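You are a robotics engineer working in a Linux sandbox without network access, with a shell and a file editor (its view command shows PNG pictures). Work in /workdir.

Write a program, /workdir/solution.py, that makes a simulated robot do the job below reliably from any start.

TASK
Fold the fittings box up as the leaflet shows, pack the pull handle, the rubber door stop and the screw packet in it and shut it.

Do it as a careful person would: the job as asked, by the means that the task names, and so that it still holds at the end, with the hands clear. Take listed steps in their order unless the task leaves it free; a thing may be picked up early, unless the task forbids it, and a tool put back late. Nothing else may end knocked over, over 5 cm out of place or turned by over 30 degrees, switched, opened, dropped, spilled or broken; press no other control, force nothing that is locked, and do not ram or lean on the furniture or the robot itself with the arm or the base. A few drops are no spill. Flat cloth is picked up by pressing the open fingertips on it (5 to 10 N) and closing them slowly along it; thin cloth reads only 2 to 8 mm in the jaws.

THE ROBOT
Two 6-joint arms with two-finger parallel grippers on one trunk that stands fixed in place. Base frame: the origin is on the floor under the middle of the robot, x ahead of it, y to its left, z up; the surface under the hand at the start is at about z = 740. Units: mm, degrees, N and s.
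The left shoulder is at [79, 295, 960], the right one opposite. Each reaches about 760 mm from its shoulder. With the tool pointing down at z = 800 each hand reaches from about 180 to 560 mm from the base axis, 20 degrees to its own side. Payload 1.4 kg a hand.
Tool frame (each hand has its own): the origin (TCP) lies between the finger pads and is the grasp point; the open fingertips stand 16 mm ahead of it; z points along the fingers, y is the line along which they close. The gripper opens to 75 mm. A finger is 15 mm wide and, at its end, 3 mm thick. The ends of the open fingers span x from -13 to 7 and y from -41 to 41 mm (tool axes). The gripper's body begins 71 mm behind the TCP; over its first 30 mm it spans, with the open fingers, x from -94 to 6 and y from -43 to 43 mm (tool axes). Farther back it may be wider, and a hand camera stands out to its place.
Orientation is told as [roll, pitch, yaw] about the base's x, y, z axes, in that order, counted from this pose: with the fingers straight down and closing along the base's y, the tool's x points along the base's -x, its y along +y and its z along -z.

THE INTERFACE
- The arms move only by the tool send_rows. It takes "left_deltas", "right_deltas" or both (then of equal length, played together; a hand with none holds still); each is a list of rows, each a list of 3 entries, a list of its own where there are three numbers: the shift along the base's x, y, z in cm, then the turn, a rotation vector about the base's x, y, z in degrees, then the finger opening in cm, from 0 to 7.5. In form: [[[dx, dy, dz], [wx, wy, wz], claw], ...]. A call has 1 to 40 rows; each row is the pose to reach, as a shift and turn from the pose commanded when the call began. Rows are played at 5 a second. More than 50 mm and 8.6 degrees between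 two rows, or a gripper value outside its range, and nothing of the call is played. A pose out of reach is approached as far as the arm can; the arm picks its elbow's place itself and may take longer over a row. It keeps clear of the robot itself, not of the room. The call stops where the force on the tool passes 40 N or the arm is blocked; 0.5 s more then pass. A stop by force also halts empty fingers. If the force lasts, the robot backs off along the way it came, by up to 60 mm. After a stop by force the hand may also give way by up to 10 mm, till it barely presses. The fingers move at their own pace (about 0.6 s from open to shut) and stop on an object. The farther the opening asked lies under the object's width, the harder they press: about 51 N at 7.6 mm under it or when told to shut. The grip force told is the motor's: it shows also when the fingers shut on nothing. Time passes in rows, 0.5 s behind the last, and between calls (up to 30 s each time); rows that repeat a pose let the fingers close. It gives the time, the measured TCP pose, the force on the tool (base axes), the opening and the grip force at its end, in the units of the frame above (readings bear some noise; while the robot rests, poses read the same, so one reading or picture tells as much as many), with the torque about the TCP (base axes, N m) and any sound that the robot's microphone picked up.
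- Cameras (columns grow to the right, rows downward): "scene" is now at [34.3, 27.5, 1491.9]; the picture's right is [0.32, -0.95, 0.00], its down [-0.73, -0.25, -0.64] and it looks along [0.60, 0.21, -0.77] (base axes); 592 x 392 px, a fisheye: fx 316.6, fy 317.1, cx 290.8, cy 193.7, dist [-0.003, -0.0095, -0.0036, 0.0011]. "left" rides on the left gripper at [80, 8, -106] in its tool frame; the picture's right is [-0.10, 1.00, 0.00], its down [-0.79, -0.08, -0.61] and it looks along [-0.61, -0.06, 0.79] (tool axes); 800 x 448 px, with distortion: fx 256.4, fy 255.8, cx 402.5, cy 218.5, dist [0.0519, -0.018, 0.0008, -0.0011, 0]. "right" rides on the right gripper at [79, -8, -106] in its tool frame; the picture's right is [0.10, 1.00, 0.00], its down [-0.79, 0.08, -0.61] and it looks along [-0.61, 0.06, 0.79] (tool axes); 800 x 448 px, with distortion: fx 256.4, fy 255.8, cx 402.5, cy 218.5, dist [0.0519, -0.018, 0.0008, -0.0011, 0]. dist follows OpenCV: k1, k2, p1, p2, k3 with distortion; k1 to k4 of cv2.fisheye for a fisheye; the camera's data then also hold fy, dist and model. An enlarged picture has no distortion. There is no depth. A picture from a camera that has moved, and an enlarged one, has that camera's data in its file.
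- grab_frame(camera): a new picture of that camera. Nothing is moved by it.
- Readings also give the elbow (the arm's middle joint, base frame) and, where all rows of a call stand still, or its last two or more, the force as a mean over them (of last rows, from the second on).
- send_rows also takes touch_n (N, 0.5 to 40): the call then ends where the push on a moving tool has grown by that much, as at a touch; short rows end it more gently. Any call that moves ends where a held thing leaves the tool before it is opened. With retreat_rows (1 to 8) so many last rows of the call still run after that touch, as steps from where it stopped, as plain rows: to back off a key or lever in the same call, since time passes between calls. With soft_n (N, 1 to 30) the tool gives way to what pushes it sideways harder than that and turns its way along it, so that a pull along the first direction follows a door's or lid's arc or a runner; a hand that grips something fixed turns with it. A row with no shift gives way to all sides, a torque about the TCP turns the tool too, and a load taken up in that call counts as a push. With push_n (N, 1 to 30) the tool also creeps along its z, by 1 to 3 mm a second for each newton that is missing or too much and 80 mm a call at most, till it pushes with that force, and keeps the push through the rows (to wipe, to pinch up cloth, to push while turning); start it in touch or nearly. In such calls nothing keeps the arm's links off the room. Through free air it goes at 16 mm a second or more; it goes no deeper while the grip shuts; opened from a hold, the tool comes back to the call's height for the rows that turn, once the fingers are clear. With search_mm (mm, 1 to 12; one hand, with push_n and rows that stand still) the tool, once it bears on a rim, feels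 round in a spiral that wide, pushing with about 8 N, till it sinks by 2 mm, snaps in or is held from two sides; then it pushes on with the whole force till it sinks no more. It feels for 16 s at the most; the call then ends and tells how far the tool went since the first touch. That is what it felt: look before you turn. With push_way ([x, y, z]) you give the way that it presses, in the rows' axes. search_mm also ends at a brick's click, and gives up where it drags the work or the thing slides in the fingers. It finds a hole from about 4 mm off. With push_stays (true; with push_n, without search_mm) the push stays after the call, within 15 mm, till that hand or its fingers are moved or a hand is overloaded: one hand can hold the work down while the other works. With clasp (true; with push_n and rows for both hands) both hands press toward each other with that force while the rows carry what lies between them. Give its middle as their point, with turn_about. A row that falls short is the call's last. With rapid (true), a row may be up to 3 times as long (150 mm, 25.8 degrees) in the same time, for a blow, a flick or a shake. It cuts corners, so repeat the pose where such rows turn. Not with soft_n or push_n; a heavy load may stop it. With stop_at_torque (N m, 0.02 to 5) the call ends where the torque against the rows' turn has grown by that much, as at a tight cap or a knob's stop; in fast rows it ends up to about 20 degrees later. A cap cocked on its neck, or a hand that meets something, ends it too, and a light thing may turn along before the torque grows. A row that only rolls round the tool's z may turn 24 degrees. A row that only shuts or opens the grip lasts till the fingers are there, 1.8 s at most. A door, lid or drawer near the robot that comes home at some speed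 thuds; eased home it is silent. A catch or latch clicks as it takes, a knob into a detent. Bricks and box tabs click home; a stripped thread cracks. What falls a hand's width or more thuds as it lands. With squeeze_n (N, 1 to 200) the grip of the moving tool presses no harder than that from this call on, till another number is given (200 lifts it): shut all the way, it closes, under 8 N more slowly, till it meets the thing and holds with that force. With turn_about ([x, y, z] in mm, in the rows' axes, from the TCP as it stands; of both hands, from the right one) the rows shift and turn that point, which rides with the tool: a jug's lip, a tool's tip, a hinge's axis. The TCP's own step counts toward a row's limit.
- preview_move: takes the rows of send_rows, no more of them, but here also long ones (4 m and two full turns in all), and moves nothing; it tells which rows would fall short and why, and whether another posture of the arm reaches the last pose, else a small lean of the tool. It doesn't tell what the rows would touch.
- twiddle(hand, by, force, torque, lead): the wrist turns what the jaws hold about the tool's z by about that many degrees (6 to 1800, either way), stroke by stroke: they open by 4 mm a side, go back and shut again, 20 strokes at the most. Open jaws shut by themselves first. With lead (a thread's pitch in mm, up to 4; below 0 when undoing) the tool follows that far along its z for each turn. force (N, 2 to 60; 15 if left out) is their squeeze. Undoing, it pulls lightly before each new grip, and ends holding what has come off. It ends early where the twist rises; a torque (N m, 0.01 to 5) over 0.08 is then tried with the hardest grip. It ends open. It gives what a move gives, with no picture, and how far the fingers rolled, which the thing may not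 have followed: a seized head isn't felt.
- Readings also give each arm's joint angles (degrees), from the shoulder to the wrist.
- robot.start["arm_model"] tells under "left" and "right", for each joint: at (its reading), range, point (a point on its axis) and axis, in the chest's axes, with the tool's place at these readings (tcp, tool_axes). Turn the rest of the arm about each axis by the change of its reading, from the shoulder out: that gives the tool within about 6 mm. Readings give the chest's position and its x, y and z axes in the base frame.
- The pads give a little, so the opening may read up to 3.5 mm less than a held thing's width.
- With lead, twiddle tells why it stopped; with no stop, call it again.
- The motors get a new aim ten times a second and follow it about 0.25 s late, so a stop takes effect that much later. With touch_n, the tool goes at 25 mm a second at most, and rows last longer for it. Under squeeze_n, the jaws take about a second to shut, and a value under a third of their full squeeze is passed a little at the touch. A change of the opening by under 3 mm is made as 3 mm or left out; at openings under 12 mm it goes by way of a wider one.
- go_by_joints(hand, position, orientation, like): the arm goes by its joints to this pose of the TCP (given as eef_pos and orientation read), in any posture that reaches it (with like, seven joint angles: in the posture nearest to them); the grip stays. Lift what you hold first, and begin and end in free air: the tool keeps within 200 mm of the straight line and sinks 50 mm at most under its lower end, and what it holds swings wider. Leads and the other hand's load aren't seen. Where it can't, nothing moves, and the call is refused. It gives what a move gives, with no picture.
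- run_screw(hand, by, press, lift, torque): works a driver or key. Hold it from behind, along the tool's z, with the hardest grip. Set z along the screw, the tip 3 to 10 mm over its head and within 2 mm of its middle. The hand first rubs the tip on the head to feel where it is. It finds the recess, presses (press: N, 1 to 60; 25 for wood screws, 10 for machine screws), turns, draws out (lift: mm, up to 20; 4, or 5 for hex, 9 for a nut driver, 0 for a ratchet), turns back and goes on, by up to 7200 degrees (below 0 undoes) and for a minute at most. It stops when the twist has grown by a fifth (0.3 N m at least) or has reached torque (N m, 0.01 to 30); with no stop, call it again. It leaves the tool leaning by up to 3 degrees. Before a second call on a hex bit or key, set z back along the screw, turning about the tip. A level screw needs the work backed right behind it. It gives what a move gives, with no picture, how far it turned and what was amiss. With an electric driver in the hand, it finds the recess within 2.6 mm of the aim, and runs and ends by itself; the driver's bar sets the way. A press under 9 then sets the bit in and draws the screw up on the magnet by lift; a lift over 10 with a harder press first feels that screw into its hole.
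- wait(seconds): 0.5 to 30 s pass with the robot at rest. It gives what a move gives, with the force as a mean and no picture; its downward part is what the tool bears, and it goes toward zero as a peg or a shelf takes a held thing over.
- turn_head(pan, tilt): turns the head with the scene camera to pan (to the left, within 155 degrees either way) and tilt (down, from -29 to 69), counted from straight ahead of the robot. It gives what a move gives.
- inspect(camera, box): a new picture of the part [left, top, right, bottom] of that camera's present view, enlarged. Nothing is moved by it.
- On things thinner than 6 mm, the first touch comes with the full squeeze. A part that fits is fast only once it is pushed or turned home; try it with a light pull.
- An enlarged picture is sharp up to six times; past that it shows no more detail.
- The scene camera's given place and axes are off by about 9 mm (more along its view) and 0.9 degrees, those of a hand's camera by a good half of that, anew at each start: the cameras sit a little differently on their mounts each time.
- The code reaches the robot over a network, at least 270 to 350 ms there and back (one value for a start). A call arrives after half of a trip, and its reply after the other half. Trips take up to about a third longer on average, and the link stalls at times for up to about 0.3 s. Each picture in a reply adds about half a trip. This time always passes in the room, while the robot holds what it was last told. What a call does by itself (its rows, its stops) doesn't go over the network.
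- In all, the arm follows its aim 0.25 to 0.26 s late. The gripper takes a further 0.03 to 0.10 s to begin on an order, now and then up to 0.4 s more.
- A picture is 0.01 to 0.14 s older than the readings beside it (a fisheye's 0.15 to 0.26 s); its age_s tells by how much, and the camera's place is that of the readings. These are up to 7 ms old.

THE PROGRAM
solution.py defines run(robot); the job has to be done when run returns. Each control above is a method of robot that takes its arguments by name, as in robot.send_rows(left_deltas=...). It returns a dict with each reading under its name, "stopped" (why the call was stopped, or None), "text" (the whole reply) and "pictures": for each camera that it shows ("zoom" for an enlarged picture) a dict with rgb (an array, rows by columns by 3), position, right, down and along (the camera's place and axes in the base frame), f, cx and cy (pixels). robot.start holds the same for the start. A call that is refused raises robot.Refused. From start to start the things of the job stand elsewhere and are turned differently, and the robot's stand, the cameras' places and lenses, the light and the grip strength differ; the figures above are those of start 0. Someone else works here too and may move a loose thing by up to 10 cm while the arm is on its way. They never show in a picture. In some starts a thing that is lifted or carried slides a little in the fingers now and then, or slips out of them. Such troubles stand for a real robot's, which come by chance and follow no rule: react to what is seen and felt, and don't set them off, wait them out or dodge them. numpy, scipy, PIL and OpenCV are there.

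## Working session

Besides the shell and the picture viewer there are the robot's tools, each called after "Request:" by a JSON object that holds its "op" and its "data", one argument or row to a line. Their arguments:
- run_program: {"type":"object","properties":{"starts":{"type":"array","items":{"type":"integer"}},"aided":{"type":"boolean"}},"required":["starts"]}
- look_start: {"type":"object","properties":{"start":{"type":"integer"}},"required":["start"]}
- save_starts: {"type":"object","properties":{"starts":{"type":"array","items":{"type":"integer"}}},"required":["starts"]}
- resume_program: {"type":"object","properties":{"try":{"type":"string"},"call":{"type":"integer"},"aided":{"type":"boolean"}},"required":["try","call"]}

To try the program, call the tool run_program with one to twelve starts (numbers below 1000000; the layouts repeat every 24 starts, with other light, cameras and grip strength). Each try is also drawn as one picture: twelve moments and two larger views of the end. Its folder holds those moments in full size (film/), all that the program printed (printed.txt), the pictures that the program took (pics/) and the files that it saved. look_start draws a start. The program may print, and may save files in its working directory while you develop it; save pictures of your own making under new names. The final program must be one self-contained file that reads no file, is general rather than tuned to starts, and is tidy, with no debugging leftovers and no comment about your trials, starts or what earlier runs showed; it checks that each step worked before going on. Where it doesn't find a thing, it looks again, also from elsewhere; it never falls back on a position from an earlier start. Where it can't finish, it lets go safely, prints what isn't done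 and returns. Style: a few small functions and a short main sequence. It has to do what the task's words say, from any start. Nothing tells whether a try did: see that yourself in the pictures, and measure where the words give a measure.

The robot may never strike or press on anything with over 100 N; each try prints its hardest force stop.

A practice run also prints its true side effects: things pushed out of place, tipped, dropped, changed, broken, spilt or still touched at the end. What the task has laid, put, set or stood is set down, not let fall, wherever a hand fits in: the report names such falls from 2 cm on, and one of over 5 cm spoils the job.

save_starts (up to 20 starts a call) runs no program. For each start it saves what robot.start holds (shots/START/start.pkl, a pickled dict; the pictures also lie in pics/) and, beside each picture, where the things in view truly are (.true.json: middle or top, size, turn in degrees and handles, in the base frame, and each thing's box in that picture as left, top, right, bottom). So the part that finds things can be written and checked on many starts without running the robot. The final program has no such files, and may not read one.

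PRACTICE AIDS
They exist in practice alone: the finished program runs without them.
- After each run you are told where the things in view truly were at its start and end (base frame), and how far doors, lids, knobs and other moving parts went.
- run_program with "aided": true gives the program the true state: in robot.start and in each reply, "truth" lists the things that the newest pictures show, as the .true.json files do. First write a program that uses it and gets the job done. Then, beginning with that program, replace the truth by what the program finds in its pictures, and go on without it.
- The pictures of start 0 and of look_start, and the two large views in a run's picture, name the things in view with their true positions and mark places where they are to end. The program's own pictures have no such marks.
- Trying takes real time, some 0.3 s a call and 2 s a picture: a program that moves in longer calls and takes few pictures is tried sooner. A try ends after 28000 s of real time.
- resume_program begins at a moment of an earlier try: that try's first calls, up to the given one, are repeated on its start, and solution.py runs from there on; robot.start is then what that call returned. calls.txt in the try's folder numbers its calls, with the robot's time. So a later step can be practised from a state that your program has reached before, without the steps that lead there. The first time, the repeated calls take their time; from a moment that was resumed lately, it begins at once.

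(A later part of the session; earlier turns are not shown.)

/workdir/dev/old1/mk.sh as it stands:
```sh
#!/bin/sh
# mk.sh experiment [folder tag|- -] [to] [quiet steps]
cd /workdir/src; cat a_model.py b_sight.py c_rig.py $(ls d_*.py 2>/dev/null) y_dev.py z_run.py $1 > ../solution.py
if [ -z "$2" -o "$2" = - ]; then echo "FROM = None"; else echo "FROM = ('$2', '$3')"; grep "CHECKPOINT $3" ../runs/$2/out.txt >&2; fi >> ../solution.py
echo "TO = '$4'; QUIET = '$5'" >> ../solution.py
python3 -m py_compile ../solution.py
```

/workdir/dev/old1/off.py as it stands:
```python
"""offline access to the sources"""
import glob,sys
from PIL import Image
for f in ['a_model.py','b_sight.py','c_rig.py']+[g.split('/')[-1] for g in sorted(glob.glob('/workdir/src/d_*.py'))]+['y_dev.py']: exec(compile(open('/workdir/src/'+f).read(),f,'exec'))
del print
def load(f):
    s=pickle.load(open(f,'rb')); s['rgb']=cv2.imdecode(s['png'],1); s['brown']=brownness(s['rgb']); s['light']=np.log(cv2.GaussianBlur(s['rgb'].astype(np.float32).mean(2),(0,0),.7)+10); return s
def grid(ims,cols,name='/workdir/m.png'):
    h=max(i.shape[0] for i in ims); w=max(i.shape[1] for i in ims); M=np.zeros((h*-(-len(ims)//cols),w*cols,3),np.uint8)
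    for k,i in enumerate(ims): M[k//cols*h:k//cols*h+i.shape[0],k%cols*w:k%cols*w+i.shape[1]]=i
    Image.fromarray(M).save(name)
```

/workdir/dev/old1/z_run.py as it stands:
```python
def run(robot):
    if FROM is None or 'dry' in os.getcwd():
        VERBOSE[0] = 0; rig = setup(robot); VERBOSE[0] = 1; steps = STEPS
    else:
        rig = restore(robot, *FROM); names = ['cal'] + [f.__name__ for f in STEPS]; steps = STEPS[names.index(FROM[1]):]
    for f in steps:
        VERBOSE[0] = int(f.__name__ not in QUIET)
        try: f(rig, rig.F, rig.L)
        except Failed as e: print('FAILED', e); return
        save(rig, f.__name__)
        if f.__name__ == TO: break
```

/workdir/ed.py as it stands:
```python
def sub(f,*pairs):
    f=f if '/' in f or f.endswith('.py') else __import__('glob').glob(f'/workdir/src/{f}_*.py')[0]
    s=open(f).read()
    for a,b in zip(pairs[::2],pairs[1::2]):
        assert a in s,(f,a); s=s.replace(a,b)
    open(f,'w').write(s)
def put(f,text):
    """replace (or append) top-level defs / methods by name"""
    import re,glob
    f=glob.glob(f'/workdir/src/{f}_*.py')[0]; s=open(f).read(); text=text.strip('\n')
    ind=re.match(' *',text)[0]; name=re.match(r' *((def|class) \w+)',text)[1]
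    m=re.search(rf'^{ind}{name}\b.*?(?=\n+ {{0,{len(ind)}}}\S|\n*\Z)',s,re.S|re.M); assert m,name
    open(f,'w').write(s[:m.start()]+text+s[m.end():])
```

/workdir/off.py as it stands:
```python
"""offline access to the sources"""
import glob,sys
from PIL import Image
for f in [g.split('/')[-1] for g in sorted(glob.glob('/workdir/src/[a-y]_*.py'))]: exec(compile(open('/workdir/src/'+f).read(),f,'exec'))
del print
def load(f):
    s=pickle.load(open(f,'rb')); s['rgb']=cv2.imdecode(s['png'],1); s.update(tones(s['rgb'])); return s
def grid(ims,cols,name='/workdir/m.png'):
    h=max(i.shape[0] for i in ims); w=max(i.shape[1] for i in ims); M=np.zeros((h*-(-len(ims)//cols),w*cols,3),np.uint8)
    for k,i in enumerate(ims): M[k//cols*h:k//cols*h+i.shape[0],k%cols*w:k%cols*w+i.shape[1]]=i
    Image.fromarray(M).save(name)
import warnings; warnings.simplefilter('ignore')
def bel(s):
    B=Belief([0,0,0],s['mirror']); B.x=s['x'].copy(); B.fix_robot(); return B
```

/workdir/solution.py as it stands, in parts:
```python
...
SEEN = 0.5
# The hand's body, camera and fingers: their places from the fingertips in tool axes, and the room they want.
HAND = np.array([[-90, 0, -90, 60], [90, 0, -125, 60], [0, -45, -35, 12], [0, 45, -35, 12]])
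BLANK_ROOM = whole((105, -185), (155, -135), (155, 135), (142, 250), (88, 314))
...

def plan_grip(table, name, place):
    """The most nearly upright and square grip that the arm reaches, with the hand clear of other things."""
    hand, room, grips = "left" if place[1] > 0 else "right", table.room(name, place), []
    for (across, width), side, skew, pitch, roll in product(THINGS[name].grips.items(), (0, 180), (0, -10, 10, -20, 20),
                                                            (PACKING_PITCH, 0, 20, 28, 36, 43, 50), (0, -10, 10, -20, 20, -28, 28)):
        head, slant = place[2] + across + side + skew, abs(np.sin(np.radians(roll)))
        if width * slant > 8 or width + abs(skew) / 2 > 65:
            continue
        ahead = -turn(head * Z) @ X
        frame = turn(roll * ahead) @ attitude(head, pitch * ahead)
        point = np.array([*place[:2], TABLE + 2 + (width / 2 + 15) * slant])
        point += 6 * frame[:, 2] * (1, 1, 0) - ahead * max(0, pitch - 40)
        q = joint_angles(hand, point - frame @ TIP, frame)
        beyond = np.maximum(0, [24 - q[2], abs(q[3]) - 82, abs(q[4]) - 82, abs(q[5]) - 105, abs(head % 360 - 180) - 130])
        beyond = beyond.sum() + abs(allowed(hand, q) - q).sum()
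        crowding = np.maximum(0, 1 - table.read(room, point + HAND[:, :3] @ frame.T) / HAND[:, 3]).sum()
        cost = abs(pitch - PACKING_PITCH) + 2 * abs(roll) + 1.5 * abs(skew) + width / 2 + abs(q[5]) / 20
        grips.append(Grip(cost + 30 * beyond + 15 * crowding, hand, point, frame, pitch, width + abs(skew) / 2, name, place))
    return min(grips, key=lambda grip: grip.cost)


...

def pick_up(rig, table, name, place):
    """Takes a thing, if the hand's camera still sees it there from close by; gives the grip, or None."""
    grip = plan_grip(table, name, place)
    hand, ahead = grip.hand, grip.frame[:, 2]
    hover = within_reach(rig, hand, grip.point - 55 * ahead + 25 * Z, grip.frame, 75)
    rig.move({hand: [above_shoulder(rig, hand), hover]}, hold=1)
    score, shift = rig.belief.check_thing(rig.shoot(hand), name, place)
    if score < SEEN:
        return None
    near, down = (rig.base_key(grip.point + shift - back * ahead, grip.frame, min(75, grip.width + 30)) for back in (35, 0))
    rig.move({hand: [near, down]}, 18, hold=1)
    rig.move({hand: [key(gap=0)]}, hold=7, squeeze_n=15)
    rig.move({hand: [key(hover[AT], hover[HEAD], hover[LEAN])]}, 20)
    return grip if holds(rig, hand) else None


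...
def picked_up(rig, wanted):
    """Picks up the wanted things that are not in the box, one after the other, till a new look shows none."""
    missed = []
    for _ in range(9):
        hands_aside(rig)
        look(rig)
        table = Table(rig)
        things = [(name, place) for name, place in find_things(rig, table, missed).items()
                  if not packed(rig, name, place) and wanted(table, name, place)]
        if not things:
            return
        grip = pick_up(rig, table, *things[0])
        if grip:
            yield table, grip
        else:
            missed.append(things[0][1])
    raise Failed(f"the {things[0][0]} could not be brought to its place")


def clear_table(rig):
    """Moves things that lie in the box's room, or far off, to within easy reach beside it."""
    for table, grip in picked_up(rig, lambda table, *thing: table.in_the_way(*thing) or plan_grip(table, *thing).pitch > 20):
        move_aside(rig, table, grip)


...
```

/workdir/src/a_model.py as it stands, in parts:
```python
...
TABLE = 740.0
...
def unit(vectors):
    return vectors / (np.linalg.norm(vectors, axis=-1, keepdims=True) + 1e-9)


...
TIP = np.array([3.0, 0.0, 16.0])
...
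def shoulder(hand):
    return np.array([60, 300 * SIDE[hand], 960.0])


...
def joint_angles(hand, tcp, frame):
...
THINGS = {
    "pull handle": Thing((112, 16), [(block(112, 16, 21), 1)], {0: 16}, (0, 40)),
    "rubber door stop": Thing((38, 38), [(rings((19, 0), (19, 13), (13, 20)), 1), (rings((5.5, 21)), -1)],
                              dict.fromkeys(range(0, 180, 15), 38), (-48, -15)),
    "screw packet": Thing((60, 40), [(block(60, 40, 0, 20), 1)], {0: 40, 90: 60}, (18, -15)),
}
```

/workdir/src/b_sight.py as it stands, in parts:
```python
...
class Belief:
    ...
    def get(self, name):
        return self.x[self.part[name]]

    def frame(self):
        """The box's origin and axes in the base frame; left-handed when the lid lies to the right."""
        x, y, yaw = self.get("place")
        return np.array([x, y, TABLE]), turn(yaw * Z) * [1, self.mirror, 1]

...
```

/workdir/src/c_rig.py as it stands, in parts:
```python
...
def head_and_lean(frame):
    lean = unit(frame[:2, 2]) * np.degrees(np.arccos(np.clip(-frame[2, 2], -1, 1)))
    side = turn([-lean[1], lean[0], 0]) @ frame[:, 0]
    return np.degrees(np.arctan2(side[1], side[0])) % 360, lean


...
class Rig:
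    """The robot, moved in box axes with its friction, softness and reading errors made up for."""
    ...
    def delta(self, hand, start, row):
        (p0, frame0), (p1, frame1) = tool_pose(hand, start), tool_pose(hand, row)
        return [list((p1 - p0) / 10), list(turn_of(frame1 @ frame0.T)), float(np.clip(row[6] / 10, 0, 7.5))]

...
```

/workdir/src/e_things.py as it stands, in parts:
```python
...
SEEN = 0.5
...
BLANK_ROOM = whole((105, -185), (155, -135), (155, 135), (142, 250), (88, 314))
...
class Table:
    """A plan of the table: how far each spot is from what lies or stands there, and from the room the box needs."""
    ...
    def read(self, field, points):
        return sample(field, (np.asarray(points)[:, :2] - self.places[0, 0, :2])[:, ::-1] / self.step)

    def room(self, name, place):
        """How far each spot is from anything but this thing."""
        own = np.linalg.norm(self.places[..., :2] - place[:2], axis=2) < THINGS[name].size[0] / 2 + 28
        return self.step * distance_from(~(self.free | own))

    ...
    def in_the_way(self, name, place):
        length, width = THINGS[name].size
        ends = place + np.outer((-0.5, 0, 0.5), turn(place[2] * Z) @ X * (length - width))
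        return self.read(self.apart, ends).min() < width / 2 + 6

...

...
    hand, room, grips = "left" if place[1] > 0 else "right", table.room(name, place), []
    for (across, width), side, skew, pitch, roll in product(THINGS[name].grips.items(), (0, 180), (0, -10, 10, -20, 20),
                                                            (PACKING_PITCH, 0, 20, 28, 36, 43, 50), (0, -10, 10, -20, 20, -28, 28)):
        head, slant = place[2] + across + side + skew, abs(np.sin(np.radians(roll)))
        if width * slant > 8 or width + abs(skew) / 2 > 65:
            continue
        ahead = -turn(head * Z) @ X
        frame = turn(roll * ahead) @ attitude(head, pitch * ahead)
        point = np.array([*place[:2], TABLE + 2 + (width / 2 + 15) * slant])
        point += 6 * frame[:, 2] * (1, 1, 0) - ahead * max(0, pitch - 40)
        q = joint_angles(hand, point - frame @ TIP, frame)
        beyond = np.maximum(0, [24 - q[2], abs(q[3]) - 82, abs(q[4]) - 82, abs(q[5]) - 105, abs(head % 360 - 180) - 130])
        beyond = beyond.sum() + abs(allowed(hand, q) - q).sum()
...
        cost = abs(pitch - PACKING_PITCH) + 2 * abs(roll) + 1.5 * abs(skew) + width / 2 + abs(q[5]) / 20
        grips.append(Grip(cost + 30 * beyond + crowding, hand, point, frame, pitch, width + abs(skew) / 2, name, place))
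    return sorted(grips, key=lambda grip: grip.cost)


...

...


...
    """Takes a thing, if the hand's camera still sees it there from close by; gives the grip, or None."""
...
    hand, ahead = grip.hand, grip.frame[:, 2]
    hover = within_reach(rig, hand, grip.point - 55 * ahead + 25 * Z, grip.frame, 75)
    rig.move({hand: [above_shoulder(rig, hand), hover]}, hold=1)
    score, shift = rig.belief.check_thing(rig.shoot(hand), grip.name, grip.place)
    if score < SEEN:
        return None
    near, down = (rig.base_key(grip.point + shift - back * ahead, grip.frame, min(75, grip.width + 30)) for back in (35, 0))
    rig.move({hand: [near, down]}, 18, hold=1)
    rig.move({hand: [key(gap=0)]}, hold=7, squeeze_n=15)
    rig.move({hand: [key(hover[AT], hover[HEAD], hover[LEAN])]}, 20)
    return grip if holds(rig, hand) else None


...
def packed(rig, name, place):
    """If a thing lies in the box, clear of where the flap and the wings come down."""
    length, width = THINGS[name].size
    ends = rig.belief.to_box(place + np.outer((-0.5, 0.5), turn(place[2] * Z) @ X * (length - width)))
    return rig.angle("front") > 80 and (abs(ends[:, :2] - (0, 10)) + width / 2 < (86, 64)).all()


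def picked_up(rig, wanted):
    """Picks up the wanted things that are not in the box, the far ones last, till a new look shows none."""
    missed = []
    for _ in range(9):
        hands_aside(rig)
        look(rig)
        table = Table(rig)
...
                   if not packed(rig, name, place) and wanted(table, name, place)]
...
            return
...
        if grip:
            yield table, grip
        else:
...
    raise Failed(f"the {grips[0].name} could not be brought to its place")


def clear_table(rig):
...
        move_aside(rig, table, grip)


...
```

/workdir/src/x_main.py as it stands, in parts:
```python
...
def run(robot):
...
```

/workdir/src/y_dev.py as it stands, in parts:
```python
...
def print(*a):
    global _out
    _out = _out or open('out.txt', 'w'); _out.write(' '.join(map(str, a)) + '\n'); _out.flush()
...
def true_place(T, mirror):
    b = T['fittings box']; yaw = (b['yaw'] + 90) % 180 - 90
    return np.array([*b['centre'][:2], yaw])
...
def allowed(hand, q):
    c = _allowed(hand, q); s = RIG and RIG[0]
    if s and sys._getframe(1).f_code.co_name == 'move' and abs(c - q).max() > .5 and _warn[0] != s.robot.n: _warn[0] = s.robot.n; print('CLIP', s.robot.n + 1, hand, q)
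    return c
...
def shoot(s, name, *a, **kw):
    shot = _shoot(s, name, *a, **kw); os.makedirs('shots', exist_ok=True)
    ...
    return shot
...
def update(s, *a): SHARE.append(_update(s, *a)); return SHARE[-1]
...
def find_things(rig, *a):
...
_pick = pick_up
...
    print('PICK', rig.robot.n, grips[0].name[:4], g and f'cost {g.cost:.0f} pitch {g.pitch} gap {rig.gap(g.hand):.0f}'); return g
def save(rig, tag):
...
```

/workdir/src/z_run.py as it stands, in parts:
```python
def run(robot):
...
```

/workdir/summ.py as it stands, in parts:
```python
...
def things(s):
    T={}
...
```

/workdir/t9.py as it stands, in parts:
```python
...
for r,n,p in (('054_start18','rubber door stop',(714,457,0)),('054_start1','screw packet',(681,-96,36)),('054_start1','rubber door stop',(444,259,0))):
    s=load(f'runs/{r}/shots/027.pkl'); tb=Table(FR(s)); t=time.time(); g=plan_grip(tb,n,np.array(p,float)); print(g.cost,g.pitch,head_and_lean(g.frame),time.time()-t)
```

```bash
cd /workdir; python3 - <<'EOF'
import pickle
L=pickle.load(open('runs/016_start3/log.pkl','rb'))
seen=set()
import re
for ql,gl,P,t in L:
    k=re.sub(r'[\d.]+','#',t)[:60]
    if k not in seen and len(seen)<4: seen.add(k); print(t[:400],'\n')
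EOF
cat > e.py <<'EOF'
from ed import *
sub('e',"""# The hand's body, camera and fingers: their places from the fingertips in tool axes, and the room they want.
HAND = np.array([[-90, 0, -90, 60], [90, 0, -125, 60], [0, -45, -35, 12], [0, 45, -35, 12]])""","""# The hand's body, camera, wrist and fingers: their places from the fingertips in tool axes, and the room they want.
HAND = np.array([[-90, 0, -90, 60], [90, 0, -125, 70], [65, 0, -185, 85], [0, -45, -35, 12], [0, 45, -35, 12]])""",
'''def plan_grip(table, name, place):
    """The most nearly upright and square grip that the arm reaches, with the hand clear of other things."""''','''def plan_grips(table, name, place):
    """Grips on a thing, the best first: upright, square, within the joints' ranges and clear of other things."""''',
'''        crowding = np.maximum(0, 1 - table.read(room, point + HAND[:, :3] @ frame.T) / HAND[:, 3]).sum()
''','''        parts = point + HAND[:, :3] @ frame.T
        crowding = np.maximum(0, HAND[:, 3] - table.read(room, parts)) @ np.interp(parts[:, 2] - TABLE, (50, 110, 200), (1.25, 0.25, 0.1))
''','15 * crowding','crowding','return min(grips, key','return sorted(grips, key',
'''def pick_up(rig, table, name, place):
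    """Takes a thing, if the hand's camera still sees it there from close by; gives the grip, or None."""
    grip = plan_grip(table, name, place)
''','''def clear_of_body(rig, grip):
    """If the arm gets to a grip without meeting the robot, with some room to spare."""
    inward = unit((shoulder(grip.hand) - grip.point) * (1, 1, 0))
    q = joint_angles(grip.hand, grip.point + 8 * inward - 6 * Z - grip.frame @ TIP, grip.frame)
    rows = [rig.delta(grip.hand, rig.command[grip.hand], np.r_[allowed(grip.hand, q), 75])]
    return "would meet" not in rig.robot.preview_move(**{grip.hand + "_deltas": rows})["text"]


def pick_up(rig, grips):
    """Takes a thing, if the hand's camera still sees it there from close by; gives the grip, or None."""
    grip = next((grip for grip in grips[:60] if clear_of_body(rig, grip)), grips[0])
''','rig.shoot(hand), name, place)','rig.shoot(hand), grip.name, grip.place)',
'''        things = [(name, place) for name, place in find_things(rig, table, missed).items()
                  if not packed(rig, name, place) and wanted(table, name, place)]
        if not things:
            return
        grip = pick_up(rig, table, *things[0])
''','''        choices = [plan_grips(table, name, place) for name, place in find_things(rig, table, missed).items()
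                   if not packed(rig, name, place) and wanted(table, name, place)]
        if not choices:
            return
        grips = min(choices, key=lambda grips: max(20, grips[0].pitch))
        grip = pick_up(rig, grips)
''','missed.append(things[0][1])','missed.append(grips[0].place)','{things[0][0]}','{grips[0].name}',
'one after the other, till a new look shows none','the far ones last, till a new look shows none',
'''    """Moves things that lie in the box's room, or far off, to within easy reach beside it."""
    for table, grip in picked_up(rig, lambda table, *thing: table.in_the_way(*thing) or plan_grip(table, *thing).pitch > 20):''','''    """Moves things that lie in the box's room to within easy reach beside it."""
    for table, grip in picked_up(rig, Table.in_the_way):''')
sub('y','''def pick_up(rig, table, name, place):
    g = _pick(rig, table, name, place)
    print('PICK', rig.robot.n, name, g and''','''def pick_up(rig, grips):
    g = _pick(rig, grips)
    print('PICK', rig.robot.n, grips[0].name[:4], g and''')
EOF
python3 e.py; cat > plan.py <<'EOF'
"""plan.py run... : the best grips at each run's first Table picture"""
from off import *
import sys,time
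from summ import things
for r in sys.argv[1:]:
    s=load(f'runs/{r}/shots/027.pkl'); rig=Rig.__new__(Rig); rig.belief=bel(s); rig.shoot=lambda *a:s; t=Table(rig); T=things(int(r.split('start')[1])%24); T.update(s['T']); o=[]
    off=rig.belief.get('place')-true_place(T,1)
    for n in THINGS:
        if n not in T: continue
        p=np.array([*(T[n]['centre'][:2]+off[:2]),T[n]['yaw']%180*(n[0]!='r')]); t0=time.time(); g=plan_grips(t,n,p)[0]
        o.append(f"{n[:4]} {p[:2].round().astype(int).tolist()} c{g.cost:.0f} p{g.pitch} h{head_and_lean(g.frame)[0]:.0f} {t.read(t.room(n,p),g.point+HAND[:,:3]@g.frame.T).clip(0,99).astype(int).tolist()}".replace(', ',','))
    print(r,*o,f'{time.time()-t0:.1f}s')
EOF
for s in $(seq 0 23); do ls -d runs/0[5-7]?_start$s/shots/027.pkl 2>/dev/null | tail -1 | cut -d/ -f2; done > /tmp/l; python3 plan.py $(cat /tmp/l)
```

```text
right hand would fall short: row 27, 28, 29, 30, 31, 32, 33, 34, 35, 36, 37, 38, 39, 40 (row 27: the arm would meet the other arm; short by 7.0 mm and 0.0 degrees; no clear posture reaches the last pose from here; it does with the tool turned by [18.0, -21.0, -13.0] degrees about the base axes) 

right hand would fall short: row 34, 35, 36, 37, 38, 39, 40 (row 34: the arm would meet the other arm; short by 6.0 mm and 0.0 degrees; no clear posture reaches the last pose from here; it does with the tool turned by [25.0, 16.0, 4.0] degrees about the base axes) 

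every row is in reach 

right hand would fall short: row 38, 39, 40 (row 38: the arm would meet the other arm; short by 3.0 mm and 0.0 degrees; no clear posture reaches the last pose from here; it does with the tool turned by [27.0, -4.0, -11.0] degrees about the base axes) 

055_start1 pull [586,308] c15 p12 h145 [99,64,64,79,65] rubb [445,264] c21 p12 h135 [99,81,89,99,60] scre [678,-93] c54 p43 h218 [52,99,99,50,91] 0.1s
059_start2 pull [253,370] c35 p12 h282 [24,48,43,99,38] rubb [524,320] c19 p12 h180 [99,99,99,99,99] scre [459,-216] c38 p12 h218 [0,99,95,38,13] 0.1s
059_start3 pull [518,174] c12 p12 h90 [99,99,99,95,99] rubb [351,221] c30 p12 h75 [36,83,80,12,97] scre [748,-392] c69 p50 h188 [56,98,94,54,13] 0.1s
069_start4 pull [526,349] c46 p0 h133 [99,0,20,95,52] rubb [336,323] c24 p12 h120 [99,72,72,89,81] scre [455,-375] c40 p12 h225 [58,57,65,99,13] 0.1s
059_start5 pull [662,240] c84 p12 h116 [99,33,33,99,99] rubb [516,334] c20 p12 h195 [60,99,99,95,56] scre [652,-370] c59 p43 h121 [53,66,89,43,21] 0.1s
059_start6 pull [540,219] c25 p0 h103 [80,60,85,99,99] rubb [252,162] c27 p12 h90 [59,63,63,14,99] scre [468,-440] c36 p12 h157 [89,44,33,63,22] 0.1s
069_start7 pull [641,201] c28 p28 h182 [45,99,99,55,99] rubb [461,341] c21 p12 h150 [99,71,82,99,49] scre [673,-353] c51 p36 h196 [37,99,99,57,10] 0.1s
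069_start9 pull [323,314] c36 p12 h240 [99,22,22,99,38] rubb [463,455] c22 p12 h180 [57,76,76,96,33] scre [509,-253] c23 p12 h124 [99,99,99,99,99] 0.1s
069_start10 pull [426,370] c11 p12 h160 [99,68,79,99,49] rubb [220,415] c119 p12 h284 [0,77,85,61,8] scre [746,-297] c75 p50 h177 [54,99,99,33,7] 0.1s
055_start18 pull [521,390] c16 p12 h260 [44,99,99,96,99] rubb [714,456] c124 p43 h229 [44,56,40,3,66] scre [616,-103] c46 p28 h190 [18,99,99,66,18] 0.1s
```

```bash
cd /workdir && ls && wc -l src/* && cat mk.sh last.sh
```

```text
__pycache__
coll.py
dev
dry.py
dstep.py
e.py
ed.py
fitv.py
fr.py
last.sh
lay.py
m.png
m0.png
m1.png
mk.sh
mont.py
mq.py
mv.py
off.py
pics
plan.py
q.py
runs
seg.sh
shots
solution.py
src
start0
summ.py
t1.py
t2.py
t3.py
t4.py
t5.py
t6.py
t7.py
t8.py
t9.py
tips.py
v.py
  207 src/a_model.py
  338 src/b_sight.py
  198 src/c_rig.py
  156 src/d_look.py
  197 src/e_things.py
  303 src/f_fold.py
   73 src/g_shut.py
   36 src/x_main.py
  122 src/y_dev.py
   13 src/z_run.py
 1643 total
#!/bin/sh
# [PEEK="steps"|all] [ADOPT=1] [TRIES=n] [EXP=file] mk.sh [folder tag|- -] [to]
cd /workdir/src; cat [a-z]_*.py $EXP > ../solution.py
if [ -z "$1" -o "$1" = - ]; then echo "FROM = None"; else echo "FROM = ('$1', '$2')"; grep "CHECKPOINT $2" ../runs/$1_*/out.txt >&2; fi >> ../solution.py
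echo "TO = '$3'; PEEKS = '$PEEK'; ADOPT = ${ADOPT:-0}; TRIES = ${TRIES:-3}" >> ../solution.py
python3 -m py_compile ../solution.py
#!/bin/sh
# [MAX=chars] [FROM=step] last.sh [regex] [width] [run]
cd /workdir; date +%T; n=${3:-$(ls runs | tail -1 | cut -c1-3)}; for d in runs/${n}*; do echo "== $d"; (grep -hE "^(NOTE|FAILED|CLOSE)" $d/out.txt | sed -n "0,/xxxx/p" >/dev/null; sed -n "/${FROM:-.}/,\$p" $d/out.txt; tail -2 $d/printed.txt) | grep -v -e nanvar -e RuntimeWarn | cut -c1-${2:-200} | grep -E "${1:-^[^0-9]}" | sed -E 's/ err \[.*//; s/ fit (0\.[789].|1.00)//; s/CHECKPOINT/@/; s/=//g; s/^ *T [0-9]+ +\| saw *$//; s/^ *T //' | grep . | tr -s ' ' | tr '\n' ';' | head -c ${MAX:-2600}; echo; done
```

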